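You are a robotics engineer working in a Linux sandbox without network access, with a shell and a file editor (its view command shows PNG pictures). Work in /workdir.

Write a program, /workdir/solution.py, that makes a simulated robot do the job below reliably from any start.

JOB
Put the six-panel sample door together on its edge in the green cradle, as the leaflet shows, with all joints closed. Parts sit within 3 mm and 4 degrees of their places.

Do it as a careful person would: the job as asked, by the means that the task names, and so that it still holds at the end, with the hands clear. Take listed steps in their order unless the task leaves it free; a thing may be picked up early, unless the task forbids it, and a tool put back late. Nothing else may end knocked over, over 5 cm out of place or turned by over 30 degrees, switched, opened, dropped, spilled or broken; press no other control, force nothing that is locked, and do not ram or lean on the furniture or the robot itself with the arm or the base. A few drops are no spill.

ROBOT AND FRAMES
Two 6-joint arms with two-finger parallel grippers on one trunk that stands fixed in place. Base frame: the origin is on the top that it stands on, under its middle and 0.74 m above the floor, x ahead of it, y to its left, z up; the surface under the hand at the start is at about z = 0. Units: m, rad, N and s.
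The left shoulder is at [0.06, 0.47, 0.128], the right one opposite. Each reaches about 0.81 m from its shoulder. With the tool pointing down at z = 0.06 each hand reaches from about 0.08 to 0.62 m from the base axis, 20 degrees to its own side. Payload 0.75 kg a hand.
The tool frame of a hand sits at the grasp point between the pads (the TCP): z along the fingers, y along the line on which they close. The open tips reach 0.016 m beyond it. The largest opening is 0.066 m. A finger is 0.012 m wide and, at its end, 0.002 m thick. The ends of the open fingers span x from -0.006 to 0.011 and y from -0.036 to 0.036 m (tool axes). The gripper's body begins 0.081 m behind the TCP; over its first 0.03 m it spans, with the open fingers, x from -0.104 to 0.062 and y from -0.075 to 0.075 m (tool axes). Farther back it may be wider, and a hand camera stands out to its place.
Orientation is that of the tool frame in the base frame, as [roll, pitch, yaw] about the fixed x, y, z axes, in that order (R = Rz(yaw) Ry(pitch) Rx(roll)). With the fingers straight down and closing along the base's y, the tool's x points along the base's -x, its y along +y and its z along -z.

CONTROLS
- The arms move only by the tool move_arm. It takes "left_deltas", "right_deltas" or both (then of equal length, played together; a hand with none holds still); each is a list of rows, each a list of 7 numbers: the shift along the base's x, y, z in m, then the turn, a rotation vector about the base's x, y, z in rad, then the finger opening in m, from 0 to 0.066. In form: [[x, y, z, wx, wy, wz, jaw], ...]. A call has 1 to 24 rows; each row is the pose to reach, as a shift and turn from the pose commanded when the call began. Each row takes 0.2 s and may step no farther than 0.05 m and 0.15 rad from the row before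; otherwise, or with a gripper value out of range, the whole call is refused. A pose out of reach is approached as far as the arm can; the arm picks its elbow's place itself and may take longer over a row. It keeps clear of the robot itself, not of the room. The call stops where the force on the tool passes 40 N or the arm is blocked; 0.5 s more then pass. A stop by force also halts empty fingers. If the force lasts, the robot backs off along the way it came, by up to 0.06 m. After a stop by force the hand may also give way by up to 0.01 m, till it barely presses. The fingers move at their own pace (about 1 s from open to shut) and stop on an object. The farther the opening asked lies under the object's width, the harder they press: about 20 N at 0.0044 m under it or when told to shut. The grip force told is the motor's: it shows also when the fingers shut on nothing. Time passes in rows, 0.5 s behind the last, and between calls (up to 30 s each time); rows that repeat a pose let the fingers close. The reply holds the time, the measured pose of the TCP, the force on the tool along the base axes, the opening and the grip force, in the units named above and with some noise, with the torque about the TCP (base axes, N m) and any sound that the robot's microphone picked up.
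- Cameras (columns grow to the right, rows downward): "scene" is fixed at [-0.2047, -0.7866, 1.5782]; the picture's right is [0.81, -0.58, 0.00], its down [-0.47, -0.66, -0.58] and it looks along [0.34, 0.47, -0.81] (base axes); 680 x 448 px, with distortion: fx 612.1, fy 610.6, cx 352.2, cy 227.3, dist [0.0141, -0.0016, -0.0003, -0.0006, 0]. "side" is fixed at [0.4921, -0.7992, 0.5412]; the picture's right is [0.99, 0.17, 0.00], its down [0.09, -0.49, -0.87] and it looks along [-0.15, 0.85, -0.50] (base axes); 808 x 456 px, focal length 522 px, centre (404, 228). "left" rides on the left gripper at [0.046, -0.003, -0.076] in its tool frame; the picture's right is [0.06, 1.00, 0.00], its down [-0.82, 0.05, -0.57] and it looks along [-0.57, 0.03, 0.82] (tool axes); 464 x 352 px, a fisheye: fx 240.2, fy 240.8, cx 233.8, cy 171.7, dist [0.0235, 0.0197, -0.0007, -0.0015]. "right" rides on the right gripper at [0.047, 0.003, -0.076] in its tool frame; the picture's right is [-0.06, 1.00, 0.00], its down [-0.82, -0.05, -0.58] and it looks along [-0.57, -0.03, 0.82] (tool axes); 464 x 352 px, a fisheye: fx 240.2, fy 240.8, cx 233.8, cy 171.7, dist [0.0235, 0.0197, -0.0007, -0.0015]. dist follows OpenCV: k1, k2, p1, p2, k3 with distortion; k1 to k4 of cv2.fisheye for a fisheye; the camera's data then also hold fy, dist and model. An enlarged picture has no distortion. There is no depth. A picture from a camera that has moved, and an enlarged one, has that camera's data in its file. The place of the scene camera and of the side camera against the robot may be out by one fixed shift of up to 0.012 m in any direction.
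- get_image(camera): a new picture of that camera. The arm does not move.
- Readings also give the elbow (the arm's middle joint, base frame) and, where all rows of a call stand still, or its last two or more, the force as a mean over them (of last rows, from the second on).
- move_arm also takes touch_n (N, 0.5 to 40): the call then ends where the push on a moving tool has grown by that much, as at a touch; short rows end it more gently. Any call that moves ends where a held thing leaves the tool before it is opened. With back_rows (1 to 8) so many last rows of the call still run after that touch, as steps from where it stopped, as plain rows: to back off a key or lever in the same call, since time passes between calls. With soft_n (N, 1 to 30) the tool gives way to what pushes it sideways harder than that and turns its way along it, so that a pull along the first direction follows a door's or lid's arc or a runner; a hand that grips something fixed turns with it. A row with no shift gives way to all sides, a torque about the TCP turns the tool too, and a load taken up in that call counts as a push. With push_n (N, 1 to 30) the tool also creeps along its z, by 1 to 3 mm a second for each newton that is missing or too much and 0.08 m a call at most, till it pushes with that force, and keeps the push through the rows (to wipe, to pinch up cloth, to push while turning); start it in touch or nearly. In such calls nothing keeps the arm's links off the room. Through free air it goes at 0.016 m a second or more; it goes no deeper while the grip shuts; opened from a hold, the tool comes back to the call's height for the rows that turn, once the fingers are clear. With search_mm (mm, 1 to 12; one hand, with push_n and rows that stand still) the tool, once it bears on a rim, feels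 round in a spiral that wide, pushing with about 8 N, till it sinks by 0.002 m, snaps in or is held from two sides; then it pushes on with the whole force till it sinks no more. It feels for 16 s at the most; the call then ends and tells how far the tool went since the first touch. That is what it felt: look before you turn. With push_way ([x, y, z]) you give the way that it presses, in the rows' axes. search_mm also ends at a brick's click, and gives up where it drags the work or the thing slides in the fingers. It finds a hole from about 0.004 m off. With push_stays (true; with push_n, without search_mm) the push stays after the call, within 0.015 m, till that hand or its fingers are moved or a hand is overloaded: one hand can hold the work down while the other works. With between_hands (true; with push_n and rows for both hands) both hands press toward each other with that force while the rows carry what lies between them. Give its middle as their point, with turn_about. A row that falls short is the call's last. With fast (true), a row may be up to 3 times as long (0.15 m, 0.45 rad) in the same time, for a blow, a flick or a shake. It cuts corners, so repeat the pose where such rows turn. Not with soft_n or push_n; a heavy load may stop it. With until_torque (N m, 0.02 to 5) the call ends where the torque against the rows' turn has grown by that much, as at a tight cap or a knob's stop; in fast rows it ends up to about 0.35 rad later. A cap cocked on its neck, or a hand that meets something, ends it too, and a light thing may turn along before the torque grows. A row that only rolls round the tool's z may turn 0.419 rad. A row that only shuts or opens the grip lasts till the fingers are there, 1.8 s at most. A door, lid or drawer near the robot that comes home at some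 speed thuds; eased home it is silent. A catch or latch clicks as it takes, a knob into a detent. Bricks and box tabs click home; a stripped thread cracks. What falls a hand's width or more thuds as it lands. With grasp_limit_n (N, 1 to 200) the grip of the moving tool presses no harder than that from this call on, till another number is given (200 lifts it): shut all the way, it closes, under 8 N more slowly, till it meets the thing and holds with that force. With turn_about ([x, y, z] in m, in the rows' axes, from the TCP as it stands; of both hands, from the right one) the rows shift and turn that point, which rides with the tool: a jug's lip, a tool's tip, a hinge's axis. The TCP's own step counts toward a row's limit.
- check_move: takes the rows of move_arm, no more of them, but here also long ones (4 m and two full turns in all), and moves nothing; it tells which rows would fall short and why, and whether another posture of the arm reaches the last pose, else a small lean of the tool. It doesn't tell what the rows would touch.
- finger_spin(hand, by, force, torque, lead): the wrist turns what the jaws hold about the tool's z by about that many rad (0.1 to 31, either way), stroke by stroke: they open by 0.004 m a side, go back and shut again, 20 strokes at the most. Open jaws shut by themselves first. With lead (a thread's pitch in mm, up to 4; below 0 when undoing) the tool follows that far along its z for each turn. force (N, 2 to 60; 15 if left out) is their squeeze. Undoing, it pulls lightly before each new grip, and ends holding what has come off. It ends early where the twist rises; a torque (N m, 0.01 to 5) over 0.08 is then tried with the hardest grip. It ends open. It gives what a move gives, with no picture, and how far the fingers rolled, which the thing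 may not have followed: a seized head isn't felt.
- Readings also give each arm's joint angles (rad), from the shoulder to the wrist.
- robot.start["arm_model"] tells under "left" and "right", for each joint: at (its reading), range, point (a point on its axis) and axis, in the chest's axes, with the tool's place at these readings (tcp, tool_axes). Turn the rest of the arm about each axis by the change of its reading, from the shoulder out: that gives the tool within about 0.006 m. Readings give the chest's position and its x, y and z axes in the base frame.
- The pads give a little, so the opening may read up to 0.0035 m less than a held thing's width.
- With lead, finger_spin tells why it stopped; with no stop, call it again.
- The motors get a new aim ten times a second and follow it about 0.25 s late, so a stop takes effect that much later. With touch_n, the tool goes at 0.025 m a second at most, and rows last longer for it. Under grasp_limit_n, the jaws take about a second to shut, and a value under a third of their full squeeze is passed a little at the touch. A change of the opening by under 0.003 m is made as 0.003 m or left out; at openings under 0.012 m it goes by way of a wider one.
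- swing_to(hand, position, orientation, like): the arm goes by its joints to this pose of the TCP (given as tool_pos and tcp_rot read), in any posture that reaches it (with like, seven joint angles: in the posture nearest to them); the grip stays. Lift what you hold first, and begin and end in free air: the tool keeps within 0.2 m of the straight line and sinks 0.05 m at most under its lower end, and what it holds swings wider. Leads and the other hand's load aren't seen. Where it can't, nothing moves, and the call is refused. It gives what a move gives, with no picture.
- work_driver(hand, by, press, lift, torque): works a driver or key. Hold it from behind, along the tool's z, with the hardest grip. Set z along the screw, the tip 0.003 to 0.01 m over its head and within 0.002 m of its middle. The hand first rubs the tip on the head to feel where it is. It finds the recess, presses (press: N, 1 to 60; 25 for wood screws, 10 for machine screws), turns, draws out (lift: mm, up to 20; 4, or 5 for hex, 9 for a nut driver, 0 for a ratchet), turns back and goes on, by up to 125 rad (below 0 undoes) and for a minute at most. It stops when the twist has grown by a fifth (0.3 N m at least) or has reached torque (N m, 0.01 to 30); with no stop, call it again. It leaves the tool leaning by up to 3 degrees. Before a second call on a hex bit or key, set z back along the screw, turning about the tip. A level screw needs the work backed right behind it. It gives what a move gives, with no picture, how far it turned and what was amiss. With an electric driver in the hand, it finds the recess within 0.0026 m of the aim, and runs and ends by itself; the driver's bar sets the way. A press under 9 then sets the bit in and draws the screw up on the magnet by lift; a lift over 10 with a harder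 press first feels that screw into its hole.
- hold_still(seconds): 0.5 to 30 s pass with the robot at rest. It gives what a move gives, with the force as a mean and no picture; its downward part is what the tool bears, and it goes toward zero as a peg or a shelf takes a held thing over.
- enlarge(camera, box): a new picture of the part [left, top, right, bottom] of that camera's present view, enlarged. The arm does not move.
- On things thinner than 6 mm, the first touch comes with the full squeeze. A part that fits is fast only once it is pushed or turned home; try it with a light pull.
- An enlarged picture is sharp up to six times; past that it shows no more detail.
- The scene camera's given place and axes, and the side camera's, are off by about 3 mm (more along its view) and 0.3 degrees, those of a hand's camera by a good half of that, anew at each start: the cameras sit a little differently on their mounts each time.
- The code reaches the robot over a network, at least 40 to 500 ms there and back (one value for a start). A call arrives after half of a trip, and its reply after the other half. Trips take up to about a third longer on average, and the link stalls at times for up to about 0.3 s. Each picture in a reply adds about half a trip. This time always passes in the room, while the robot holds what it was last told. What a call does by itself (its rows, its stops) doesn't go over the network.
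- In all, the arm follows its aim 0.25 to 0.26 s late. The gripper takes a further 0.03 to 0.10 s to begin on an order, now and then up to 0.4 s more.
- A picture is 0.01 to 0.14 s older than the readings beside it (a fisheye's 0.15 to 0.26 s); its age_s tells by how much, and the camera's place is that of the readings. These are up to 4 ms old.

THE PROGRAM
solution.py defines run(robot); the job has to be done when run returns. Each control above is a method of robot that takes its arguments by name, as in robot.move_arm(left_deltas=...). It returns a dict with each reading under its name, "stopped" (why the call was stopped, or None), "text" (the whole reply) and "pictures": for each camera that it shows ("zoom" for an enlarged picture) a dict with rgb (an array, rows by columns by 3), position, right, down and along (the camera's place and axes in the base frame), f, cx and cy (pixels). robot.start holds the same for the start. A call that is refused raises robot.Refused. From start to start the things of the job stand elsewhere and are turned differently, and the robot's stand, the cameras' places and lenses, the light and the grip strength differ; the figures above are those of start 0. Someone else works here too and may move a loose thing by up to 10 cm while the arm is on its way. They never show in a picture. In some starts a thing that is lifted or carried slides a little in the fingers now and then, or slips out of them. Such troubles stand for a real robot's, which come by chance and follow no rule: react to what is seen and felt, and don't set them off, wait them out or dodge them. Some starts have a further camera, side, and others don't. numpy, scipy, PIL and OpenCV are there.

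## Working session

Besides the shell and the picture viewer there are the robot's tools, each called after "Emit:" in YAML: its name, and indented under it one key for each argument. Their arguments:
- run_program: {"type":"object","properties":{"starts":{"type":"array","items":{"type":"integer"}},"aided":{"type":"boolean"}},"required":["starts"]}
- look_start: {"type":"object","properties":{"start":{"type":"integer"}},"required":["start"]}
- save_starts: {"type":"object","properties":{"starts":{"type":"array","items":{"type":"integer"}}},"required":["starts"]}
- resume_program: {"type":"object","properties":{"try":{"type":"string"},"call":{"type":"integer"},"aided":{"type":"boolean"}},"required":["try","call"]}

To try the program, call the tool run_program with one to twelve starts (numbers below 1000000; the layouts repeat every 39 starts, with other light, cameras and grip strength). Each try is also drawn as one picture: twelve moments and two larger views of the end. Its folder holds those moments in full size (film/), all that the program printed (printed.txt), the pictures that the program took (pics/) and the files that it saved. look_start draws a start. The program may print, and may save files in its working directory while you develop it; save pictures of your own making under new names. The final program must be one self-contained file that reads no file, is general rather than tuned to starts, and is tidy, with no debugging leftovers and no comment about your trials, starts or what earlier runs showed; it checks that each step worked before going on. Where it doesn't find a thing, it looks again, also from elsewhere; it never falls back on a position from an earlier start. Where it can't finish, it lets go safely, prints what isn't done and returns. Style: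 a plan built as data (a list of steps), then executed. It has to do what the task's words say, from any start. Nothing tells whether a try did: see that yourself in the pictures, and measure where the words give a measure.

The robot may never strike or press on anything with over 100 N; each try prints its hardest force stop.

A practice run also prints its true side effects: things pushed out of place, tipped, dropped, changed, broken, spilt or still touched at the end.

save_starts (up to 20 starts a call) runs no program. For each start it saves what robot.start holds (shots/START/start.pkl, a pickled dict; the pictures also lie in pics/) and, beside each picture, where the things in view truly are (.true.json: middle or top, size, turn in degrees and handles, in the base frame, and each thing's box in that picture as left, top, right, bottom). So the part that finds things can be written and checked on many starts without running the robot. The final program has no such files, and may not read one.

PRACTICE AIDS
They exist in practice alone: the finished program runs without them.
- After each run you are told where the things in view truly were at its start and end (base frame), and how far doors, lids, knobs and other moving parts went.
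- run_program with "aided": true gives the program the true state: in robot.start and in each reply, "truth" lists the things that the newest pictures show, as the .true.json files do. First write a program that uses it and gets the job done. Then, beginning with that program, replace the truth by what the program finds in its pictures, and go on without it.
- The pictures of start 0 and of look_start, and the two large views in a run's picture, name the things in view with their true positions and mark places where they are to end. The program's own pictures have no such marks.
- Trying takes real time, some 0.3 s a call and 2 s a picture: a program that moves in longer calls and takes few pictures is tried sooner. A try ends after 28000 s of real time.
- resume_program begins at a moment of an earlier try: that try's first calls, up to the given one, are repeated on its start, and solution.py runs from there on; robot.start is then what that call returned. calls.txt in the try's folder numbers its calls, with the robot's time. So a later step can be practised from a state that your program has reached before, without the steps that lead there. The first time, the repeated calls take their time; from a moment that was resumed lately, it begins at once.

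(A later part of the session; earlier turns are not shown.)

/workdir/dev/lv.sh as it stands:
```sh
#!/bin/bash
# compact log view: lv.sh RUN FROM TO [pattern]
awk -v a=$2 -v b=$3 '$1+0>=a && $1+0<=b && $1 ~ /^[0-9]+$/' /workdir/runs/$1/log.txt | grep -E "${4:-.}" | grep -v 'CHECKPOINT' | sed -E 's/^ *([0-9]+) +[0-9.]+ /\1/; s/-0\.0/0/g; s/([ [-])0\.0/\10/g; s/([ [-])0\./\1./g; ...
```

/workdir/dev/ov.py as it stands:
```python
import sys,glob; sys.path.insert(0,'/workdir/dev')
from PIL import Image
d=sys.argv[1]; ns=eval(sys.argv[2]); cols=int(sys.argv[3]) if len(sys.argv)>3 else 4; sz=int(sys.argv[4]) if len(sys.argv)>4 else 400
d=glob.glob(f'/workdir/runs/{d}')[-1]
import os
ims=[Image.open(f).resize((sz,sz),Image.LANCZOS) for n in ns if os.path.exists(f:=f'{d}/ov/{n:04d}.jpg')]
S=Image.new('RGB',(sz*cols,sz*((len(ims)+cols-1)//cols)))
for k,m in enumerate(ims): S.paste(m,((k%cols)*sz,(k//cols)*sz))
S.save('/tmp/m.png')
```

```bash
cd /workdir; cat src/60_space.py src/93_fit.py; cat dev/driver.py dev/lib.py
```

```text
# ---------------------------------------------------------------- free space, routes and viewpoints

def other(hand):
    return HANDS[1 - HANDS.index(hand)]


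def surroundings(belief, things):
    """The boxes of what stands on the table: walls, the robot's post and feet, and these things."""
    feet = [FOOT.at(pose(chain.shoulder)) for chain in belief.chain.values()]
    return Boxes.join([WALLS.at(pose(belief.corner)), POST, *feet]
                      + [thing.shape.boxes.at(belief.frame(thing)) for thing in things])


class Space:
    """What one arm has to keep clear of."""

    def __init__(self, belief, hand, without=(), also=(), other_arm=True):
        self.belief, self.hand = belief, hand
        things = [thing for thing in belief.things
                  if thing not in without and thing.holder != hand and (other_arm or not thing.holder)]
        self.boxes = Boxes.join([SLAB, surroundings(belief, things), *also])
        if other_arm:
            self.avoid(other(hand), [belief.angles[other(hand)]])

    def body(self, hand, angles, opening, load=None):
        """An arm's boxes at some readings; the load's boxes are given in the tool's axes."""
        upper, fore, tool = self.belief.links(hand, angles)
        gripper = hand_boxes(opening) if load is None else Boxes.join([hand_boxes(opening), load])
        return Boxes.join([UPPER_ARM.boxes.at(upper), FOREARM.boxes.at(fore), gripper.at(tool)])

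    def avoid(self, hand, postures):
        """Keeps clear of the other arm in these postures too."""
        bodies = [self.body(hand, angles, self.belief.opening[hand]) for angles in postures]
        self.boxes = Boxes.join([self.boxes] + bodies)

    def clearance(self, angles, opening, load=None):
        return self.body(self.hand, angles, opening, load).clearance(self.boxes)

    def present(self, angles):
        """The clearance with the jaws and the load as they are now."""
        held = self.belief.held_by(self.hand)
        return self.clearance(angles, self.belief.opening[self.hand], held and held.shape.boxes.at(held.frame))

    def stopovers(self, ends):
        """Postures that a route may lead through: above its ends, drawn back from them, and at random."""
        belief, random = self.belief, self.belief.random
        inward = belief.chain[self.hand].shoulder * [1, 1, 0]
        tools = [shifted(tool, up * EZ + back * unit(inward - tool[:3, 3] * [1, 1, 0]) - out * tool[:3, 2])
                 for tool in belief.tool(self.hand, ends)
                 for up, back, out in itertools.product((0, 0.05, 0.11, 0.19), (0, 0.1), (0, 0.06))][1:]
        angles, strain = belief.solve(self.hand, np.array(tools))
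        share = random.random((120, 6))
        scattered = share * ends[0] + (1 - share) * ends[1] + random.normal(0, 0.3, (120, 6)) - [0, 0.2, 0, 0, 0, 0]
        angles = np.vstack([angles[np.isfinite(strain)], scattered])
        return angles[np.isfinite(belief.solve(self.hand, belief.tool(self.hand, angles))[1]) & (angles[:, 4] > 0.25)]

    def route(self, goal, margin=0.025):
        """Corners of a free way through joint space, from a road map whose edges are checked as needed."""
        ends = np.array([self.belief.angles[self.hand], goal])
        allowed = self.present(ends) - 1.5 * MM
        nodes = self.stopovers(ends)
        nodes = np.vstack([ends, nodes[self.present(nodes) > np.minimum(margin, allowed.max() + 0.01)]])
        lengths = np.linalg.norm((nodes[:, None] - nodes) * [1, 1, 1, 0.5, 0.6, 0.4], axis=2) + 0.2
        if self.belief.held_by(self.hand):      # a load is carried low
            heights = self.belief.tool(self.hand, nodes)[:, 2, 3]
            lengths *= 1 + 5 * (heights[:, None] + heights)
        checked = set()
        for _ in range(400):
            far, before = dijkstra(lengths, indices=0, return_predecessors=True)
            if not np.isfinite(far[1]):
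                break
            way = [1]
            while way[0]:
                way.insert(0, before[way[0]])
            for a, b in set(zip(way, way[1:])) - checked:
                path = np.linspace(nodes[a], nodes[b], 3 + int(np.abs(nodes[a] - nodes[b]).max() / 0.035))
                need = (allowed + 0.04 * np.linalg.norm(path[:, None] - ends, axis=2)).min(1)
                if (self.present(path) < np.minimum(margin, need)).any():
                    lengths[a, b] = lengths[b, a] = np.inf
                    break
                checked.add((a, b))
            else:
                return nodes[way[1:]]
        if margin > 0.015:
            return self.route(goal, 0.012)
        raise NoWay(f"the {self.hand} arm has no free way")

    def viewpoints(self, points, way, within=25, far=(0.17, 0.30)):
        """Postures, the best first, in which the camera sees these points, looking about this way."""
        belief, random, count = self.belief, self.belief.random, 1500
        aside = random.normal(0, within * DEG, (count, 3))
        along = unit(unit(np.asarray(way, float)) + aside)
        distance = random.uniform(*far, count)
        side = unit(np.cross(along, random.normal(size=(count, 3))))
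        axes = np.stack([np.cross(side, along), side, along], axis=2) @ turn(12 * DEG * EY)
        eyes = points.mean(0) - distance[:, None] * along
        tools = poses(eyes - axes @ belief.lens(self.hand)[:3, 3], axes)
        angles, cost = belief.solve(self.hand, tools)
        cost += 0.5 * (aside ** 2).sum(1) / (within * DEG) ** 2 + 10 * distance
        cost += 0.4 * np.linalg.norm(angles - belief.angles[self.hand], axis=1)
        rays = (points - eyes[:, None]) @ axes
        pitch = np.arctan2(-rays[..., 0], rays[..., 2]) / DEG      # between the picture's top and the fingertips
        cost += 0.5 * np.maximum(np.abs(pitch - 11) - 13, 0).mean(1)
        best = np.argsort(cost)[:min(200, np.isfinite(cost).sum())]
        best = best[self.present(angles[best]) > 0.028][:25] if len(best) else best
        bodies = [(thing.shape, belief.frame(thing)) for thing in belief.things]
        bodies += belief.robot_bodies(other(self.hand), False)
        for index in best:
            depth = cast_scene(bodies, eyes[index], points - eyes[index])[0]
            cost[index] += 6 * np.mean((1 - depth) * distance[index] > 0.025)
        return angles[best[np.argsort(cost[best])]]


# ---------------------------------------------------------------- fitting parts

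# How far a part that is down in its place may lie off it.
SEATED = {"stile": spread((0.3, 0.3, 0.25), (0.6, 0.06, 0.1)), "rail": spread((0.5, 0.8, 0.3), (0.7, 0.3, 1)),
          "muntin": spread((0.6, 0.8, 0.4), (2, 0.4, 0.6)), "panel": spread((1, 0.8, 0.8), (1, 0.6, 0.6))}


class Aim:
    """Learns from hits and misses by how much the pictures mislead along the door's x and y."""
    ERRORS = np.linspace(-4, 4, 41) * MM

    def __init__(self):
        odds = np.exp(-0.5 * (self.ERRORS / (0.9 * MM)) ** 2) + 0.02
        self.odds = np.outer(odds, odds)

    def chances(self, gates, axis, offsets, blur):
        """For each error along an axis, the chance of passing some gates with these seen offsets."""
        play = min(gate.play[axis] for gate in gates)
        return ndtr((play - np.abs(offsets[:, None] - self.ERRORS)) / blur)

    def best(self, gates):
        x, y = (self.chances(gates, axis, self.ERRORS, 0.7 * MM) for axis in (0, 1))
        chances = x @ self.odds @ y.T
        return self.ERRORS[list(np.unravel_index(chances.argmax(), chances.shape))]

    def note(self, gate, offsets, passed):
        chances = np.outer(*(self.chances([gate], axis, offsets[:, axis], 0.5 * MM).min(0) for axis in (0, 1)))
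        self.odds *= chances + 0.01 if passed else 1 - 0.8 * chances


class Fitting:
    """Lowers a held part into the door while the other hand's camera watches."""

    def __init__(self, bench, step, part):
        self.bench, self.belief, self.step, self.part = bench, bench.belief, step, part
        self.hand, self.watcher, self.arm = part.holder, other(part.holder), bench.arms[part.holder]
        self.turned = bench.planner(step, part).best_fits(self.hand, present_grip(part), AS_HELD)[1][0]
        self.axes, self.top = bench.door.frame[:3, :3], step.gates[0].height
        self.aim = Aim()

    def tool_at(self, rise, aside=(0, 0), tilt=0.0):
        goal = moved(self.bench.goal(self.step), np.r_[self.axes @ [*aside, rise], tilt * self.axes[:, 1]])
        return goal @ self.turned @ inverse(self.part.frame)

    def headroom(self):
        """How far above the door the arm can hold the part."""
        heights = np.linspace(AS_HELD.above, PLANNED.above, 5)
        strain = self.belief.solve(self.hand, np.array([self.tool_at(self.top + height) for height in heights]))[1]
        return heights[np.isfinite(strain)].max(initial=heights[0])

    def offsets(self):
        """How far both lower corners of the part are from their goals, in the door's axes."""
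        goal = self.bench.goal(self.step)
        corners = goal[:3, 3] + [[-1, 0, -1], [1, 0, -1]] * self.part.shape.high @ self.axes.T
        return (carry(self.belief.frame(self.part) @ inverse(goal @ self.turned), corners) - corners) @ self.axes

    def gates_ahead(self):
        height = self.offsets()[:, 2].max()
        return [gate for gate in self.step.gates if gate.height <= height + 2.5 * MM]

    def lowest(self):
        """How far down the hand can go with the part as it sits in the fingers now."""
        grip = present_grip(self.part)
        planner = self.bench.planner(self.step, self.part)
        return planner.fits(self.hand, self.turned @ grip.frame, grip.width, AS_HELD)[1][0]

    def joints(self):
        """Points around where the part meets the door, as far as the watcher can see that."""
        points = near_piece(self.part.kind, self.bench.goal(self.step), self.watcher, 0.012)
        points = points[np.argsort(points[:, 2])[:4]]
        return np.vstack([points + (self.top + 0.025) * EZ, points + (self.step.gates[-1].height + 0.002) * EZ])

    def observe(self):
        piece = near_piece(self.part.kind, self.belief.frame(self.part), self.watcher)
        support = self.bench.look(self.watcher, np.vstack([piece, self.joints()])).get(self.part, 1)
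        self.bench.look(self.hand)
        return support

    def press_to(self, rise, aside, pace):
        """Moves the part where it may touch the door, and sees what has come of it."""
        self.arm.slide(self.tool_at(rise, aside), pace, free=False)
        self.belief.loosen_grip(self.part, 0.7, 2.5)
        for thing in self.bench.placed.values():
            if family(thing.kind) == "rail":
                foot = shifted(self.bench.door.frame @ thing.place, -SHOULDER * MM * EZ)
                self.belief.loosen_thing(thing, spread((0.15, 0.1, 0.05), (0.3, 0.3, 0.1)), foot)
        self.observe()

    def lift_clear(self, height):
        """Raises the part out of the door, whose rails then stand upright again."""
        self.arm.slide(shifted(self.arm.tool, max(self.top + height - self.offsets()[:, 2].min(), 0) * EZ), 0.2, free=False)
        self.belief.loosen_grip(self.part, 0.7, 2.5)
        self.bench.steady()

    def approach(self):
        bench = self.bench
        bench.park(self.watcher)
        bench.go_to(self.hand, self.tool_at(self.top + self.headroom()))
        check_held(bench, self.part)
        tools = np.array([self.tool_at(rise) for rise in (self.top, min(self.lowest(), self.top))])
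        postures = self.belief.solve(self.hand, tools)[0]
        later = self.belief.copy()
        later.angles[self.hand] = postures[0]
        space = Space(later, self.watcher)
        space.avoid(self.hand, np.vstack([self.arm.angles, postures]))
        head_on = abs(self.belief.camera(self.hand)[:3, 2] @ self.axes[:, 1]) > 0.6
        bench.face_door(self.watcher, self.joints(), 1.1 if head_on else 0.25, space)
        self.belief.loosen_grip(self.part, 1.5, 2)
        self.observe()
        self.arm.slide(self.tool_at(self.top + 0.01))
        if self.observe() < 0.45:
            self.lift_clear(self.headroom())
            raise Lost(self.part)

    def toe_in(self, gate, aside):
        """Dips one end past a gate and eases the rail on that side away with it, so that the other end is free."""
        for rise, along, dip in ((5.5, -0.8, 3), (0, -0.8, 3), (0, 2.3, 3), (-3.5, 2, 0)):
            self.arm.slide(self.tool_at(gate.height + rise * MM, aside + [gate.lead * along * MM, 0],
                                        gate.lead * dip * MM / self.part.shape.high[0]), 0.06, free=False)

    def stroke(self, gates):
        """Lines the part up above some gates and lowers it past them. Tells whether it got through."""
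        rise, half, aside = gates[0].height + 0.003, self.part.shape.high, self.aim.best(gates)
        if self.offsets()[:, 2].min() < rise - 0.002:
            self.press_to(rise + 0.002, aside, 0.2)
        within = np.clip(0.5 * np.min([gate.play for gate in gates], axis=0), 0.8 * MM, 1.2 * MM)
        within = np.r_[within[::-1], 2 * MM, np.minimum(1.1 * MM / half[[0, 2, 0]], 0.02)]
        focus = inverse(self.tool_at(0)) @ pose(self.bench.goal(self.step)[:3, 3] - half[2] * EZ)
        self.arm.settle(self.tool_at(rise, aside), within, focus)
        offsets = self.offsets()
        if gates[0].lead:
            self.toe_in(gates[0], aside)
        self.press_to(gates[-1].height - 0.0065, aside, 0.06)
        ahead = [gate.height for gate in self.gates_ahead()]
        for gate in gates:
            self.aim.note(gate, offsets, gate.height not in ahead)
            if gate.height in ahead:
                return False
        return True

    def thread(self):
        """Works the part past all gates. After every second miss it starts anew, for it may be wedged."""
        misses = 0
        while ahead := self.gates_ahead():
            if misses == 8 or self.lowest() == np.inf:
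                self.lift_clear(self.headroom())
                raise Trouble(f"the {self.step.name} does not go in")
            if not self.stroke([gate for gate in ahead if gate.height > ahead[0].height - 0.008]):
                misses += 1
                if misses % 2 == 0:
                    self.lift_clear(0.006)
                    self.observe()

    def run(self):
        self.approach()
        self.thread()
        aside = np.clip(self.offsets()[:, :2].mean(0), -MM, MM)
        self.press_to(min(self.lowest(), self.offsets()[:, 2].min()) or -0.004, aside, 0.15)
        self.belief.hand_to(self.part, None)
        let_go(self.bench, self.hand)
        self.part.place = self.step.place @ self.turned
        self.bench.park(self.hand)


def is_seated(bench, part, watcher):
    """Looks whether a part is down in its place; from other spots too, if a picture leaves doubt."""
    def piece(hand, around=0.0):
        return near_piece(part.kind, bench.door.frame @ part.place, hand, around)

    def seen_down(hand):
        bench.belief.put(part, bench.door, shifted(part.place, 3 * MM * EZ), spread((0.7, 0.5, 4), (0.7, 1.2, 0.5)))
        support = bench.look(hand, piece(hand, 0.005)).get(part, 0)
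        return support > 0.55 and np.abs(near_piece(part.kind, part.frame, hand) - piece(hand))[:, 2].max() < 2 * MM

    bench.steady()
    for hand in [watcher, other(watcher)][:1 + (part.kind == "stile")]:
        for attempt in range(hand != watcher, 4):
            if attempt:
                bench.park(other(hand))
                bench.face_door(hand, piece(hand, 0.005))
            if seen_down(hand):
                break
        else:
            return False
    return True
import sys; sys.path.insert(0,'/workdir/dev')
from wrap import *
def run(robot):
    job,tag=begin(robot); tag=[int(x) for x in (tag or '0').rstrip('x').split('_')]
    cfg=eval(open('/workdir/dev/drops.txt').read()); D.rng=np.random.default_rng([cfg['seed'],int(abs(robot.start['left_tool_pos'][0])*1e4),int(abs(robot.start['right_tool_pos'][1])*1e4)])
    D.drops=[s.name for s,p in zip(PLAN,cfg['p']) if D.rng.random()<p]
    try:
        if len(tag)>1:
            D.step=PLAN[tag[0]]
            try: door.relocate(job,D.step,job.belief.things[tag[1]])
            except Trouble as e: log('CAUGHT',e)
        for i in range(tag[0],min(15,tag[0]+int(open('/workdir/dev/steps.txt').read()))):
            checkpoint(job,i); D.step=PLAN[i]; log('STEP',i,PLAN[i].name); carry_out(job,PLAN[i])
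        if len(job.placed)==15: checkpoint(job,15); print('doubtful',door.check_door(job))
    except Exception as e:
        log(traceback.format_exc()); print('ERR',getattr(D,'step',None) and D.step.name,repr(e)[:200]); checkpoint(job,f'{len(job.placed)}_fail'.replace('_fail','x'))
    try: clear_away(job)
    except Exception as e: log(traceback.format_exc()); print('ERR clearing',repr(e)[:200])
    print('calls',D.n,'real',round(time.time()-D.t0),'cpu',round(time.process_time()))
import glob,os,sys,types
def source(upto='99'):
    return ''.join(open(f).read() for f in sorted(glob.glob('/workdir/src/*.py')) if os.path.basename(f)[:2]<=upto)
def load(path=None):
    m=types.ModuleType('door'); sys.modules['door']=m
    for f in sorted(glob.glob((path or '/workdir/src')+'/*.py')): exec(compile(open(f).read(),f,'exec'),m.__dict__)
    return m
```

```bash
cd /workdir; cat dev/wrap.py; cat dev/t_shove.py; sed -n 1,225p src/10_shapes.py | head -230
```

```text
# dev harness: logs to files, overlays, checkpoints
import os; os.environ['OMP_NUM_THREADS']='1'; os.environ['OPENBLAS_NUM_THREADS']='1'
import sys,time,pickle,traceback,glob; sys.path.insert(0,'/workdir/dev')
from belief0 import *
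cv2.setNumThreads(1)
class D: dump=1; sd=0; n=0; clock=0; job=None; truth=None; f=None; depth=0; reply=None; pics=True; t0=time.time()
def log(*a):
    if D.f is None: D.f=open('log.txt','w')
    print(f'{D.n:4d} {D.clock:6.1f} '+' '*D.depth+' '.join(str(x) for x in a),file=D.f,flush=True)
def r1(v,k=1): return '['+' '.join(f'{x:.{k}f}' for x in np.ravel(v))+']'
def six(e): return r1(np.asarray(e)/spread(1,1))
def record(*a):
    with open('rec.pkl','ab') as f: pickle.dump(a,f)
def records(run):
    out=[]
    with open(f'/workdir/runs/{run}/rec.pkl','rb') as f:
        while True:
            try: out.append(pickle.load(f))
            except EOFError: return out
def drop_now(kw):
    """practice only: opens the jaws somewhere in a carry, to exercise the recovery"""
    h='left' if 'left_deltas' in kw else 'right'; rows=kw[h+'_deltas']; st=getattr(D,'step',None)
    if not (D.job and st and st.name in getattr(D,'drops',()) and D.job.belief.held_by(h) and rows[0][6]==0 and len(rows)>8 and getattr(D,'carrying',0)): return False
    if D.rng.random()<0.35: return False
    k=int(D.rng.integers(1,len(rows)-5)); w=min(D.job.belief.opening[h]+.016,.066)
    kw[h+'_deltas']=rows[:k]+[rows[k][:6]+[w],rows[k+1][:6]+[w]]+[rows[k+1][:6]+[w]]*2+[rows[k+1][:6]+[0.]]*2; D.drops.remove(st.name); return True
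class R:
    def __init__(s,robot,start=None): s.r=robot; s.start=start or robot.start; s.Refused=robot.Refused
    def __getattr__(s,k):
        def f(**kw):
            fake=k=='move_arm' and drop_now(kw)
            o=getattr(s.r,k)(**kw); D.n+=1
            if fake: o=dict(o,stopped='the held thing left the tool (TEST)')
            D.n+=0; D.clock=o.get('clock',D.clock)
            if o.get('truth'): D.truth=o['truth']
            record('call',D.n,k,kw,{a:b for a,b in o.items() if a not in('pictures','truth')},{c:{a:b for a,b in p.items() if a!='rgb'} for c,p in o.get('pictures',{}).items()})
            if k=='move_arm':
                D.reply=o; h='left' if 'left_deltas' in kw else 'right'
                t=[l for l in o['text'].splitlines() if 'sound' in l.lower() or 'short' in l.lower() or 'heard' in l.lower()]
                if o['stopped'] or t: log('!!',h,o['stopped'],t,'F',r1(o[h+'_contact_force']))
            return o
        return f
def short(a):
    if isinstance(a,Step): return a.name
    if isinstance(a,Thing): return a.kind
    if isinstance(a,str): return a
    if isinstance(a,Choice): return f'cost {a.cost:.1f} {a.hand} w{a.grip.width*1e3:.0f} at {r1(carry(a.grip.frame,PAD)*1e3,0)} z{r1(a.grip.frame[:3,2],2)}'+('' if a.meeting is None else f' meet {r1(a.meeting[:3,3]*1e3,0)} next w{a.next_grip.width*1e3:.0f} at {r1(carry(a.next_grip.frame,PAD)*1e3,0)} z{r1(a.next_grip.frame[:3,2],2)}')
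    return ''
def traced(cls,name,result=False):
    f=getattr(cls,name)
    def g(*a,**k):
        log(name,*[short(x) for x in a if short(x)]); D.depth+=1
        try:
            r=f(*a,**k)
            if result: log('->',r)
            return r
        except Trouble as e: log('TROUBLE in',name,e); raise
        finally: D.depth-=1
    setattr(cls,name,g)
    if cls is door: globals()[name]=g
def state(B):
    out=[]; st=getattr(D,'step',None)
    for t in B.things:
        if t.holder or (st and t.place is not None and t not in D.job.placed.values()):
            cr=D.job.door.frame; s=''
            if st and st.kind==t.kind and all(m in D.job.placed for m in st.mates):
                F=inverse(cr)@B.frame(t); G=inverse(cr)@D.job.goal(st)
                e=min((gap(F,G@S) for S in alike(t.kind)),key=lambda e:np.linalg.norm(e[3:]))
                if np.linalg.norm(e[3:])<.5 and np.linalg.norm(e[:2])<.03:
                    J=adjoint(inverse(pose(B.frame(t)[:3,3],cr[:3,:3])))@(B.gain(t)-B.gain(D.job.door))
                    s='off '+six(e)+(' sd '+six(np.sqrt(np.diag(J@B.cov@J.T))) if D.sd else '')
            out.append(s)
    return ' '.join(out)
def freeze(B):
    b=B.copy()
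    for t in b.things: t.shape=None
    return b
def thaw(b):
    for t in b.things: t.shape=SHAPES[t.kind]
    return b
def load_see(run,n):
    b,p,png=pickle.load(open(f'/workdir/runs/{run}/see/{n:04d}.pkl','rb')); p.rgb=cv2.imdecode(png,1).astype(np.float32)+4
    return thaw(b),p
_see=Belief.see
def see(B,pic,*a):
    if D.job is None or B is not D.job.belief or getattr(D,'quiet',0): return _see(B,pic,*a)
    if D.dump:
        os.makedirs('see',exist_ok=True); p=copy.copy(pic); p.rgb=None
        pickle.dump((freeze(B),p,cv2.imencode('.png',np.clip(pic.rgb-3.5,0,255).astype(np.uint8))[1]),open(f'see/{D.n:04d}.pkl','wb'))
    keep={}; _fit=Belief.fit; _take=Belief.take
    def fit(b,p,w): f=_fit(b,p,w); keep.setdefault('f',f); return f
    def take(b,f): keep['2']=f is not keep['f']; keep['f']=f; _take(b,f)
    Belief.fit=fit; Belief.take=take; held={t:t.frame.copy() for t in B.things if t.holder}; tool=B.tool(pic.hand)
    try: sup=_see(B,pic)
    finally: Belief.fit=_fit; Belief.take=_take
    f=keep.get('f')
    if D.pics:
        os.makedirs('ov',exist_ok=True); im=draw(pic,f.edges,f.matched) if f else np.clip(pic.rgb,0,255).astype(np.uint8)
        cv2.putText(im,f'{D.n} {pic.hand[0]}',(4,16),0,.55,(255,255,0),1,cv2.LINE_AA); Image.fromarray(im).save(f'ov/{D.n:04d}.jpg',quality=88)
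    log('see',pic.hand[0]+'2'*keep.get('2',0),' '.join(f"{'*' if t.holder else ''}{t.kind.replace(' ','')[:6]}:{v*10:.0f}" for t,v in sup.items() if t.holder or v<.6),
        'dT',r1(np.array([np.linalg.norm(x) for x in gap(B.tool(pic.hand),tool).reshape(2,3)])/[MM,DEG]),*['slip '+six(gap(t.frame@pose(carry(inverse(F),PAD)),F@pose(carry(inverse(F),PAD)))) for t,F in held.items()],state(B))
    return sup
Belief.see=see
_review=Search.review
def review(s):
    D.quiet=1
    try: _review(s)
    finally: D.quiet=0
Search.review=review
_settle=Arm.settle
def settle_(s,goal,within,focus=np.eye(4),**k):
    n=D.n; e0=gap(s.tool@focus,goal@focus); r=_settle(s,goal,within,focus,**k); log('settle',D.n-n,f'{r:.1f}',six(e0),'->',six(gap(s.tool@focus,goal@focus))); return r
Arm.settle=settle_
_jaw=Arm.set_jaw
def set_jaw(s,o):
    r=_jaw(s,o); log('jaw',s.hand[0],f'{o*1e3:.0f} -> {s.opening*1e3:.1f} F {D.reply[s.hand+"_finger_force"]}'); return r
Arm.set_jaw=set_jaw
_follow=Arm.follow
def follow(s,path,pace=1.0,free=True,**k):
    q0=s.angles; c0=s.chain.solve(s.command)[0]; sag=s.softness.learnt
    r=_follow(s,path,pace,free,**k)
    record('follow',D.n,s.hand,q0,c0,np.array(path[-2:]),None,s.angles,sag,pace,free,getattr(s.belief.held_by(s.hand),'kind',None),r)
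    if not free: log('push',s.hand[0],'lag',six(gap(s.chain.tool(s.angles),s.chain.tool(path[-1]))),'F',r1(D.reply[s.hand+'_contact_force']),state(s.belief))
    return r
Arm.follow=follow
for n in('survey','shove','track_down','straddle','pick','hand_over','grasp','relocate','find_groove','let_go','press_down','put_down','find_in_door','find_in_hand','check_door','stripes','is_seated','start_afresh'):
    if hasattr(door,n): traced(door,n,n in('stripes','is_seated','check_door'))
_relocate=door.relocate
def relocate(job,step,part):
    checkpoint(job,f'{PLAN_INDEX[step.name]}_{job.belief.things.index(part)}_{D.n}'); log('LOST',part.kind,r1(job.belief.frame(part)[:3,3]*1e3,0))
    old=set(job.belief.things); _relocate(job,step,part)
    for t in set(job.belief.things)-old: log('FOUND',t.kind,r1(t.frame[:3,3]*1e3,0),'up',r1(t.frame[2,:3],2))
door.relocate=relocate; PLAN_INDEX={s.name:i for i,s in enumerate(PLAN)}
traced(Fitting,'approach')
_survey=door.survey
def survey(job):
    _survey(job); s=int(os.getcwd().split('start')[-1]) if 'start' in os.getcwd() else None
    log('SURVEYED lacking',job.belief.lacking())
door.survey=survey
_go=Bench.go
def go(b,*a):
    D.carrying=1
    try: return _go(b,*a)
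    finally: D.carrying=0
Bench.go=go
_stroke=Fitting.stroke
def stroke(s,gates):
    log('stroke',[round(g.height*1e3) for g in gates],'aim',r1(s.aim.best(gates)*1e3)); r=_stroke(s,gates); log('stroked',r,r1(s.offsets()*1e3)); return r
Fitting.stroke=stroke
door.print=lambda *a: log('CAUGHT',*a)
def checkpoint(job,tag):
    rs={h:a.robot for h,a in job.arms.items()}
    for a in job.arms.values(): a.robot=None
    os.makedirs('ck',exist_ok=True); sh=[(t,t.shape) for t in job.belief.things]
    for t,_ in sh: t.shape=None
    pickle.dump((job,D.n),open(f'ck/{tag}.pkl','wb'))
    for t,s in sh: t.shape=s
    for h,a in job.arms.items(): a.robot=rs[h]
    log('CHECKPOINT',tag)
def restore(path,robot=None):
    job,n=pickle.load(open(path,'rb'))
    for t in job.belief.things:
        t.shape=SHAPES[t.kind]
        for k,v in vars(Thing(t.kind,None,None)).items(): vars(t).setdefault(k,v)
    for a in job.arms.values():
        if len(a.softness.cov)==12: a.softness.cov=np.pad(a.softness.cov,(0,6))
    if robot is not None:
        for a in job.arms.values(): a.robot=robot
        D.n=n; D.job=job
    return job
def begin(robot):
    """a new job, or the checkpoint that fits a resumed try"""
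    r=R(robot)
    if 'arm_model' in robot.start and robot.start.get('clock',0)<1:
        record('start',{a:b for a,b in robot.start.items() if a!='pictures'},{c:{a:b for a,b in p.items() if a!='rgb'} for c,p in robot.start['pictures'].items()})
        D.job=Bench(r); return D.job,None
    def miss(p):
        b=restore(p).belief; return sum(np.linalg.norm(b.chain[h].tool(b.angles[h])-read_tool(robot.start,h)) for h in HANDS)
    path=min(open('/workdir/dev/resume.txt').read().split(),key=miss); return restore(path,r),os.path.basename(path)[:-4]

def load_views(run,B,lo,hi):
    """the Views of a run between two call numbers"""
    views=[]; last=None; recs=records(run); first=next(r[1] for r in recs if r[0]=='call')
    files=sorted(glob.glob(f'/workdir/runs/{run}/pics/*_zoom.png'),key=lambda f:int(os.path.basename(f).split('_')[0]))
    calls=[r for r in recs if r[0]=='call']; zooms=[r for r in calls if r[2]=='enlarge']; files=files[len(files)-len(zooms):]; F={r[1]:f for r,f in zip(zooms,files)}
    for _,n,k,kw,o,pics in calls:
        if k=='move_arm': last=o
        elif lo<=n<=hi and last:
            d=dict(pics['zoom'],rgb=np.array(Image.open(F[n]).convert('RGB'))); b=B.copy()
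            for h in HANDS: b.angles[h]=b.chain[h].solve(read_tool(last,h))[0]; b.opening[h]=last[h+'_gripper_width']
            v=View(b,Picture(kw['camera'],d)); v.n=n; views.append(v)
    return views
def overlay(B,views,size=None):
    ims=[]
    for v in views:
        f=v.recall(B.copy()).fit(v.picture,range(len(B.things)))
        im=draw(v.picture,f.edges,f.matched) if f else v.picture.rgb.clip(0,255).astype(np.uint8)
        cv2.putText(im,str(getattr(v,'n','')),(4,16),0,.55,(255,255,0),1,cv2.LINE_AA); ims.append(im)
    return ims
def compare(B,s,skip=()):
    TB=true_bodies(s); pairs=[]
    for t in B.things:
        c=[T for k,T in TB if k==t.kind and np.linalg.norm(t.frame[:3,3]-T[:3,3])<.03]
        if c and not t.holder and t.place is None: pairs.append((t,min(c,key=lambda T:np.linalg.norm(t.frame[:3,3]-T[:3,3]))))
    a=np.array([T[:2,3]@[1,1j] for t,T in pairs]); b=np.array([t.frame[:2,3]@[1,1j] for t,T in pairs]); r=((a-a.mean())*np.conj(b-b.mean())).sum(); r/=abs(r)
    sh=a.mean()-r*b.mean(); G=pose([sh.real,sh.imag,0])@spin(EZ,np.degrees(np.angle(r))); bad=[]; worst=np.zeros(6)
    for t,T in pairs:
        e=min((gap(G@t.frame@S,T) for S in HALF_TURNS),key=lambda e:np.linalg.norm(e[3:]))/spread(1,1)
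        if np.abs(e[:3]).max()>3.7 or np.abs(e[3:]).max()>3: bad.append(f'{t.kind}{r1(T[:2,3]*1e3,0)}{r1(e,0)}')
        else: worst=np.maximum(worst,np.abs(e))
    return f'n{len(pairs)} gauge {(a-b).mean()*1e3:.0f} {np.degrees(np.angle(r)):.1f} worst {r1(worst)} BAD {" ".join(bad)}'
import sys; sys.path.insert(0,'/workdir/dev')
from wrap import *
for a in sys.argv[1:]:
    job=restore(f'/workdir/runs/{a}.pkl'); B=job.belief; step=PLAN[len(job.placed)]; print(a,step.name)
    for part in job.loose_parts(step.kind):
        t0=time.time(); P=job.planner(step,part); pk=[P.picks(h,part.frame).cost.min(initial=99) for h in HANDS]; t1=time.time(); s=P.shove()
        print('  ',part.kind,r1(part.frame[:3,3]*1e3,0),'up',r1(part.frame[2,:3],1),'picks',r1(pk),f'{t1-t0:.1f}s','shove',f'{s.cost:.1f}',s.hand,s.hand and (r1(s.way,2),s.far,round(s.slack,3),r1((part.frame@s.tool)[:3,3]*1e3,0),r1((part.frame@s.tool)[:3,2],2)),f'{time.time()-t1:.1f}s',flush=True)


# ---------------------------------------------------------------- shapes
# A part's own axes are those it has in the door: x along the stiles, y through, z up.

TABLE, OAK, WALNUT, GREEN, STEEL, PAPER, ROBOT, ROOM = range(8)


class Boxes:
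    """Boxes that stand for bodies when paths are checked. The frames may have a leading axis of postures."""

    def __init__(self, frames, half):
        self.frames, self.half = frames, half

    @staticmethod
    def around(pieces):
        low, high = (np.array([end(piece, axis=0) for piece in pieces]) * MM for end in (np.min, np.max))
        return Boxes(np.array([pose(middle) for middle in (low + high) / 2]), (high - low) / 2)

    @staticmethod
    def join(groups):
        return Boxes(np.concatenate([group.frames for group in groups], axis=-3),
                     np.vstack([group.half for group in groups]))

    def at(self, frames):
        return Boxes(frames[..., None, :, :] @ self.frames, self.half)

    def clearance(self, others, most=0.04):
        """For each posture, a lower bound of the distance from the other boxes (separating axes)."""
        frames = self.frames.reshape(-1, len(self.half), 4, 4)
        axes_b = others.frames[:, :3, :3]
        middles = np.tensordot(frames[..., :3, 3], axes_b, (2, 1)) - (others.frames[:, None, :3, 3] @ axes_b)[:, 0]
        outside = np.maximum(np.abs(middles) - others.half, 0)
        k, a, b = np.nonzero((outside ** 2).sum(-1) < (most + np.linalg.norm(self.half, axis=1)[:, None]) ** 2)
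        own = frames[k, a, :3, :3].transpose(0, 2, 1) @ axes_b[b]
        crossed = unit(np.cross(own[:, :, None], np.eye(3)).reshape(-1, 9, 3) + 1e-6)
        axes = np.concatenate([np.broadcast_to(np.eye(3), own.shape), own, crossed], axis=1)
        apart = (np.abs(axes @ middles[k, a, b, :, None]) - np.abs(axes) @ others.half[b, :, None]
                 - np.abs(axes @ own.transpose(0, 2, 1)) @ self.half[a, :, None]).max((1, 2), initial=-1)
        result = np.full(len(frames), most)
        np.minimum.at(result, k, apart)
        return result


class Shape:
    """A union of convex pieces, each given by its corners in mm."""

    def __init__(self, pieces, material, boxes=None):
        self.boxes = boxes or Boxes.around(pieces)
        self.pieces = [np.asarray(piece, float) * MM for piece in pieces]
        materials = np.broadcast_to(material, len(pieces))
        planes, edges, sides = [], [], []
        for corners in self.pieces:
            faces = ConvexHull(corners).equations
            faces = faces[np.unique(np.round(faces, 5) + 0.0, axis=0, return_index=True)[1]]
            on_face = np.abs(corners @ faces[:, :3].T + faces[:, 3]) < 1e-6
            for a, b in itertools.combinations(range(len(corners)), 2):
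                shared = np.flatnonzero(on_face[a] & on_face[b])
                if len(shared) > 1:
                    edges.append(corners[[a, b]])
                    sides.append(faces[shared[:2]])
            planes.append(faces)
        counts = [len(faces) for faces in planes]
        self.first = np.cumsum([0] + counts[:-1])
        self.piece_of = np.repeat(np.arange(len(counts)), counts)
        self.material = materials[self.piece_of]
        self.planes, self.edges, self.sides = np.vstack(planes), np.array(edges), np.array(sides)
        every = np.vstack(self.pieces)
        self.low, self.high = every.min(0), every.max(0)
        self.corners = np.array(list(itertools.product(*zip(self.low, self.high))))
        self.crosswise = np.abs(unit(self.edges[:, 1] - self.edges[:, 0])[:, np.argmax(self.high - self.low)]) < 0.5
        self.weight = 6700 * sum(ConvexHull(corners).volume for corners in self.pieces)     # N, if it is of wood
        self.levers = np.hypot(np.roll(self.high, 1), np.roll(self.high, 2))    # its farthest reach from each axis

    def apart(self, frame, another):
        """How far its corners lie apart at the most in two poses."""
        return np.linalg.norm(carry(frame, self.corners) - carry(another, self.corners), axis=1).max()

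    def skin(self):
        """Points spread over the faces of its box, and outward vectors as long as each point's share of the area."""
        random, count, half = np.random.default_rng(0), 150, self.boxes.half[0]
        areas = 8 * half.prod() / half
        outward = random.choice(np.eye(3), count, p=areas / areas.sum()) * np.resize([1, -1], (count, 1))
        return np.where(outward, outward, random.uniform(-1, 1, (count, 3))) * half, outward * areas.sum() / count

    def cast(self, origin, rays):
        """How far each ray goes before it hits the shape, and the plane that it hits."""
        depth, plane = np.full(len(rays), np.inf), np.zeros(len(rays), int)
        a, b = (self.low - origin) / (rays + 1e-12), (self.high - origin) / (rays + 1e-12)
        near = np.flatnonzero(np.maximum(np.minimum(a, b).max(1), 0) < np.maximum(a, b).min(1))
        if len(near):
            slope = self.planes[:, :3] @ rays[near].T + 1e-12
            t = -(self.planes[:, :3] @ origin + self.planes[:, 3])[:, None] / slope
            entries = np.where(slope < 0, t, -np.inf)
            enter = np.maximum.reduceat(entries, self.first)
            leave = np.minimum.reduceat(np.where(slope > 0, t, np.inf), self.first)
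            enter[(enter > leave) | (enter < 0)] = np.inf
            piece = enter.argmin(0)
            depth[near] = enter.min(0)
            plane[near] = np.where(self.piece_of[:, None] == piece, entries, -np.inf).argmax(0)
        return depth, plane


def block(x, y, z):
    """A box from three ranges; a single number stands for minus to plus that."""
    return np.array(list(itertools.product(*[(-r, r) if np.isscalar(r) else r for r in (x, y, z)])), float)


def chamfered(x, y, z, bevel):
    outer = block(x, y, z)
    inward = np.sign(outer.mean(0) - outer) * bevel
    return np.vstack([outer + inward * (1 - axis) for axis in np.eye(3)])


def mirrored(pieces, *axes):
    for axis in axes:
        pieces = pieces + [piece * (1 - 2 * axis) for piece in pieces]
    return pieces


HALF_THICK, HALF_GROOVE, GROOVE_DEPTH, HALF_TENON = 10, 3.4, 7.5, 3.0
SHOULDER, RAIL_END = 63, 83
END_RAIL_X, MIDDLE_RAIL_X, BAY_X = 182, 44, 112
CRADLE_FLOOR = 12


def cheeks(x, z):
    """The two boards on either side of a groove."""
    return mirrored([block(x, (HALF_GROOVE, HALF_THICK), z)], EY)


def stile_shape():
    floor, deep = 16 - GROOVE_DEPTH, -6
    marks = [MIDDLE_RAIL_X - 9.5, MIDDLE_RAIL_X + 9.5, END_RAIL_X - 11.5, END_RAIL_X + 11.5, 200]
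    half = [block(span, HALF_GROOVE, (-16, top))
            for span, top in zip(zip(marks, marks[1:]), (deep, floor, deep, 16))]
    return Shape(cheeks(200, 16) + [block(marks[0], HALF_GROOVE, (-16, floor))] + mirrored(half, EX), OAK,
                 Boxes.around([block(200, HALF_THICK, 16)]))


def rail_shape(half_width, half_tenon, grooves):
    """A rail with one groove has it on its +x side."""
    core = half_width - GROOVE_DEPTH
    body = block((-core if grooves == 2 else -half_width, core), HALF_GROOVE, SHOULDER)
    tenon = chamfered(half_tenon, HALF_TENON, (SHOULDER - 2, RAIL_END), 1.8)
    return Shape(cheeks(half_width, SHOULDER) + [body] + mirrored([tenon], EZ), OAK,
                 Boxes.around([block(half_width, HALF_THICK, SHOULDER), block(half_tenon, HALF_TENON, RAIL_END)]))


def muntin_shape(half_length):
    stub = chamfered((half_length - 2, half_length + 6.5), HALF_TENON, 5.3, 1.8)
    body = block(half_length, HALF_GROOVE, 12 - GROOVE_DEPTH)
    return Shape(cheeks(half_length, 12) + [body] + mirrored([stub], EX), OAK,
                 Boxes.around([block(half_length, HALF_THICK, 12), block(half_length + 6.5, HALF_TENON, 5.3)]))


def panel_shape(half_length):
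    field = np.vstack([block(half_length - 8.5, 3, 23.5), block(half_length - 18, 7, 14.2)])
    return Shape([chamfered(half_length, 3, 32.1, 1.1), field], WALNUT)


def cradle_shape():
    floor = CRADLE_FLOOR
    cheek = [(x, y, z) for x in (119.7, 179.7)
             for y, z in ((10.3, floor), (10.3, 27), (12.8, 33.2), (22, 33.2), (28.3, floor))]
    stop = [(x, y, z) for y in (-20, 20)
            for x, z in ((200.3, floor), (200.3, 24), (203.3, 30.2), (214.6, 30.2), (214.6, floor))]
    screw = [(197.7 + 4.5 * np.cos(a), 27 + 4.5 * np.sin(a), z) for a in np.arange(8) * np.pi / 4 for z in (floor, 15)]
    green = [block(214.6, 35, (0, floor))] + mirrored([np.array(cheek)], EX, EY) + mirrored([np.array(stop)], EX)
    return Shape(green + mirrored([np.array(screw)], EX, EY), [GREEN] * len(green) + [STEEL] * 4, Boxes.around(green))


SLOTS = (-48, 0, 48)


def rest_shape():
    ribs = [block(68, (slot + side * 3.4, slot + side * 12.3), (10, 19)) for slot in SLOTS for side in (-1, 1)]
    return Shape([block(68, 68, (0, 10))] + ribs, OAK, Boxes.around([block(68, 68, (0, 19))]))


def leaflet_shape():
    """A sheet that leans back over its foot. Its origin lies under the middle of the sheet's lower edge."""
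    sheet, lean = block(210, (0, 6), (0, 322)), spin(EX, -35)
    return Shape([carry(shifted(lean, 7 * EZ), sheet)], PAPER,
                 Boxes.join([Boxes.around([sheet, block(190, (0, 60), (0, 240))]).at(shifted(lean, 7 * MM * EZ)),
                             Boxes.around([block(190, (110, 197), (0, 150))])]))


SHAPES = {
    "stile": stile_shape(), "end rail": rail_shape(18, 11, 1), "middle rail": rail_shape(16, 9, 2),
    "long muntin": muntin_shape(51.4), "short muntin": muntin_shape(27.4),
    "large panel": panel_shape(58.5), "small panel": panel_shape(34.5),
    "cradle": cradle_shape(), "rest": rest_shape(), "leaflet": leaflet_shape(),
}

# The hand in tool axes. A finger's inner face is at y = 0; it is a V of two legs on a root.
FINGER = Shape([
    np.vstack([block((-6, 11), (-1, 4), (17,)), block((-9, 14), (-1, 10), (2,))]),
    np.vstack([block((-9, 2), (-1, 10), (2,)), block((-30, -18), (-1, 26), (-56,))]),
    np.vstack([block((2, 14), (-1, 10), (2,)), block((23, 36), (-1, 26), (-56,))]),
    block((-30, 36), (-1, 27), (-83, -50))], ROBOT,
    Boxes.around([block((-6, 11), (0, 4), (10, 16)), block((-8, 13), (0, 8), (0, 10)),
                  block((-13, 18), (0, 12), (-14, 0)), block((-18, 23), (0, 16), (-28, -14)),
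                  block((-23, 29), (0, 20), (-42, -28)), block((-29, 35), (0, 25), (-83, -42))]))
PALM = Shape([block((-22, 28), 75, (-111, -81)), block((-28, 28), 35, (-215, -111)),
              block((-104, -24), 26, (-150, -95))], ROBOT)
PAD, TIP = np.array([[2.5, 0, 8], [2.5, 0, 16]]) * MM      # the middle of the pads, and their end
DOWNWARD = np.diag([-1.0, 1.0, -1.0])
LENS = Shape([block((36, 62), 15, (-96, -71))], ROBOT)
# The arm's links from the shoulder, with the arm stretched upward.
UPPER_ARM = Shape([block((-25, 25), 25, (110, 270)), block((-25, 95), 50, (265, 335))], ROBOT)
FOREARM = Shape([block((35, 85), 50, (290, 360)), block((28, 92), 32, (360, 610))], ROBOT)
FOOT = Boxes.around([block(110, 110, (-128, -116)), block((-190, 75), 75, (-116, -50)), block(45, 55, (-50, 25))])
SLAB = Boxes.around([block(2000, 2000, (-200, 0))])
POST = Boxes.around([block((-200, 45), 50, (0, 700))])
WALLS = Boxes.around([block((0, 200), 2000, (0, 1000)), block(2000, (0, 200), (0, 1000))])  # about their corner


def finger_frames(opening):
    return pose([0, opening / 2, 0]), pose([0, -opening / 2, 0], np.diag([1.0, -1.0, 1.0]))


def hand_boxes(opening):
    return Boxes.join([PALM.boxes, LENS.boxes] + [FINGER.boxes.at(frame) for frame in finger_frames(opening)])
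```

```bash
cd /workdir; W=170 bash dev/lv.sh 032_start49 634 712; grep -n "def resting_poses" -A16 src/70_search.py
```

```text
634 see l largep:6 dT [.2 .1] off [-.3 .5 -1.4 .7 .1 .1]
634 -> True
634STEP 11 upper left panel
634find_groove large panel
634find_groove large panel
634pick large panel cost 1.7 right w14 at [0 0 0] z[.64 00 -.77]
635 grasp right large panel
636 jaw r 66 -> 65.9 F .1
638 see r dT [.3 .2] 
639 jaw r 26 -> 25.9 F 0
641 see r dT [.1 .1] 
642 settle 1 .5 [1.2 -2.9 2.8 -.5 0 .3] -> [.7 -.4 .5 -.3 .2 0]
643 push r lag [-.1 -.9 -.4 .1 .1 -.1] F [-.7 .4 -.6] 
644 see r dT [.4 .1] 
644 settle 0 .8 [-.1 -.5 -1.1 .1 .2 -.1] -> [-.1 -.5 -1.1 .1 .2 -.1]
645 jaw r 0 -> 13.1 F 32.8
646 push r lag [0 0 -.9 0 .5 -.1] F [.4 -1.2 -.6] 
647 see r *largep:4 dT [1.2 .1] slip [-.3 -.2 2.2 -1.0 .8 0] 
647approach
650 see r *largep:5 longmu:3 dT [.6 .1] slip [-3.4 -.4 .5 .4 1.4 .1] off [-3.1 .3 106.9 .2 -1.6 -.4]
652 see l *largep:4 dT [.5 0] slip [-1.0 .1 -1.6 -.1 -2.1 .1] off [-2.9 .3 109.5 .1 .5 -.3]
653 see r *largep:5 longmu:2 dT [.1 0] slip [-2.8 -.3 2.3 .6 -.1 -.2] off [-6.5 .3 109.6 .7 .7 -.6]
655 see l2 *largep:4 middle:4 dT [.3 .2] slip [5.0 -.3 -4.1 .2 .4 .8] off [4.0 -1.6 93.6 -.2 .6 -.7]
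656 see r *largep:4 dT [.4 .1] slip [0 -.4 -.6 .5 .3 -.4] off [4.1 -1.5 93.7 .4 .3 -.6]
657 push r lag [-.3 0 2.0 0 0 .1] F [-.7 -1.2 -.9] off [4.1 -1.8 109.9 .5 .3 -.5]
657 TROUBLE in approach the large panel is not where it was
657CAUGHT upper left panel: the large panel is not where it was
657LOST large panel [351 75 254]
657relocate upper left panel large panel
657 find_in_hand large panel
658 see r *largep:6 longmu:2 dT [.2 .1] slip [-4.5 0 3.6 -.1 17.0 .5] off [-2.3 -1.0 109.5 .2 -16.8 -.8]
660 see l *largep:5 dT [1.0 .2] slip [-7.8 0 -14.7 .1 -17.3 -.1] off [2.4 .5 128.3 .2 .5 -.8]
660 put_down large panel
660 TROUBLE in put_down there is no free spot for the large panel
660 TROUBLE in relocate there is no free spot for the large panel
660CAUGHT upper left panel: there is no free spot for the large panel
660find_in_hand large panel
661 see r *largep:8 endrai:5 longmu:1 dT [.3 0] slip [13.4 .3 -.5 .3 29.9 .5] 
663 see l *largep:1 dT [.4 .2] slip [0 0 0 0 0 0] 
663start_afresh upper left panel
663 put_down large panel
663 TROUBLE in put_down there is no free spot for the large panel
663 TROUBLE in start_afresh there is no free spot for the large panel
663CAUGHT upper left panel: there is no free spot for the large panel
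663start_afresh upper left panel
663 put_down large panel
663 TROUBLE in put_down there is no free spot for the large panel
663 TROUBLE in start_afresh there is no free spot for the large panel
663CAUGHT upper left panel: there is no free spot for the large panel
663find_in_hand large panel
664 see r endrai:4 longmu:1 dT [.1 0] slip [-2.1 -.1 22.3 -.6 18.2 -.2] 
667 see l *largep:2 dT [.6 .1] slip [0 0 0 0 0 0] 
667start_afresh upper left panel
667 put_down large panel
667 TROUBLE in put_down there is no free spot for the large panel
667 TROUBLE in start_afresh there is no free spot for the large panel
667CAUGHT upper left panel: there is no free spot for the large panel
668push r lag [.9 -2.7 -1.3 -.2 .1 -.3] F [-1.2 -.4 -2.3] 
668start_afresh upper left panel
668 put_down large panel
668 TROUBLE in put_down there is no free spot for the large panel
668 TROUBLE in start_afresh there is no free spot for the large panel
668CAUGHT upper left panel: there is no free spot for the large panel
668find_in_hand large panel
669 see r cradle:6 endrai:0 longmu:2 dT [.4 0] slip [-.1 0 -1.3 0 1.3 .1] 
671 see l *largep:1 dT [.5 .2] slip [0 0 0 0 0 0] 
671start_afresh upper left panel
671 put_down large panel
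671 TROUBLE in put_down there is no free spot for the large panel
671 TROUBLE in start_afresh there is no free spot for the large panel
671CAUGHT upper left panel: there is no free spot for the large panel
671start_afresh upper left panel
671 put_down large panel
671 TROUBLE in put_down there is no free spot for the large panel
671 TROUBLE in start_afresh there is no free spot for the large panel
671CAUGHT upper left panel: there is no free spot for the large panel
671find_in_hand large panel
672 see r cradle:6 *largep:6 longmu:2 dT [.1 0] slip [16.3 .4 69.9 -1.1 69.7 .2] 
674 see l *largep:2 dT [.5 .1] slip [0 0 0 0 0 0] 
674start_afresh upper left panel
674 put_down large panel
678 see r *largep:6 dT [.2 .1] slip [4.0 .4 -18.6 .5 11.1 0] 
679 push r lag [-1.0 .3 2.3 -.1 -.2 .2] F [-1.6 -.6 .8] 
679 let_go right
680 jaw r 17 -> 17.3 F .1
681 push r lag [-2.3 -1.0 -.4 .1 0 .1] F [-2.4 -.9 -1.3] 
681 LOST large panel [244 -394 42]
681 relocate upper left panel large panel
682 jaw l 66 -> 65.9 F 0
683 jaw r 66 -> 65.9 F 0
689 track_down
695 FOUND large panel [243 -394 41] up [02 02 1.00]
695 LOST large panel [555 -429 33]
695 relocate upper left panel large panel
701 track_down
707 FOUND large panel [554 -429 33] up [01 00 -1.00]
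707find_groove large panel
707find_groove large panel
707pick large panel cost 1.5 right w14 at [0 0 -5] z[.64 00 .77]
707 grasp right large panel
708 jaw r 66 -> 65.9 F .1
710 see r dT [.6 .1] 
711 jaw r 26 -> 25.9 F 0
67:def resting_poses(random, kind, places):
68-    """Poses in which a part lies on the table at some places, any way up and turned at random."""
69-    ways = [(way @ turned)[:3, :3] for way in RESTING[family(kind)] for turned in HALF_TURNS]
70-    yaws = Rotation.from_rotvec(random.uniform(0, 2 * np.pi, (len(places), 1)) * EZ)
71-    axes = yaws.as_matrix() @ random.choice(ways, len(places))
72-    return poses(np.c_[places[:, :2], np.abs(axes[:, 2]) @ SHAPES[kind].high], axes)
73-
74-
75-class Outlines:
76-    """Where some views show a sort of wood although the belief holds none there, and where they do not."""
77-
78-    def __init__(self, belief, views, wood):
79-        self.belief, self.layers = belief, []
80-        for view in views:
81-            camera, depth, _, material = view.expected(belief)
82-            odds = cv2.resize((2 * view.signs[wood] - 1) * view.lit, depth.shape[::-1], interpolation=cv2.INTER_AREA)
83-            odds[np.isin(material, (PAPER, ROOM)) & (odds > 0)] *= 0.2      # the leaflet has pictures of wood
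```

```bash
cd /workdir; python dev/ov.py 032_start49 '[649,651,653,654,656,657,658,660,662]' 3 420
```

```text
(no output)
```

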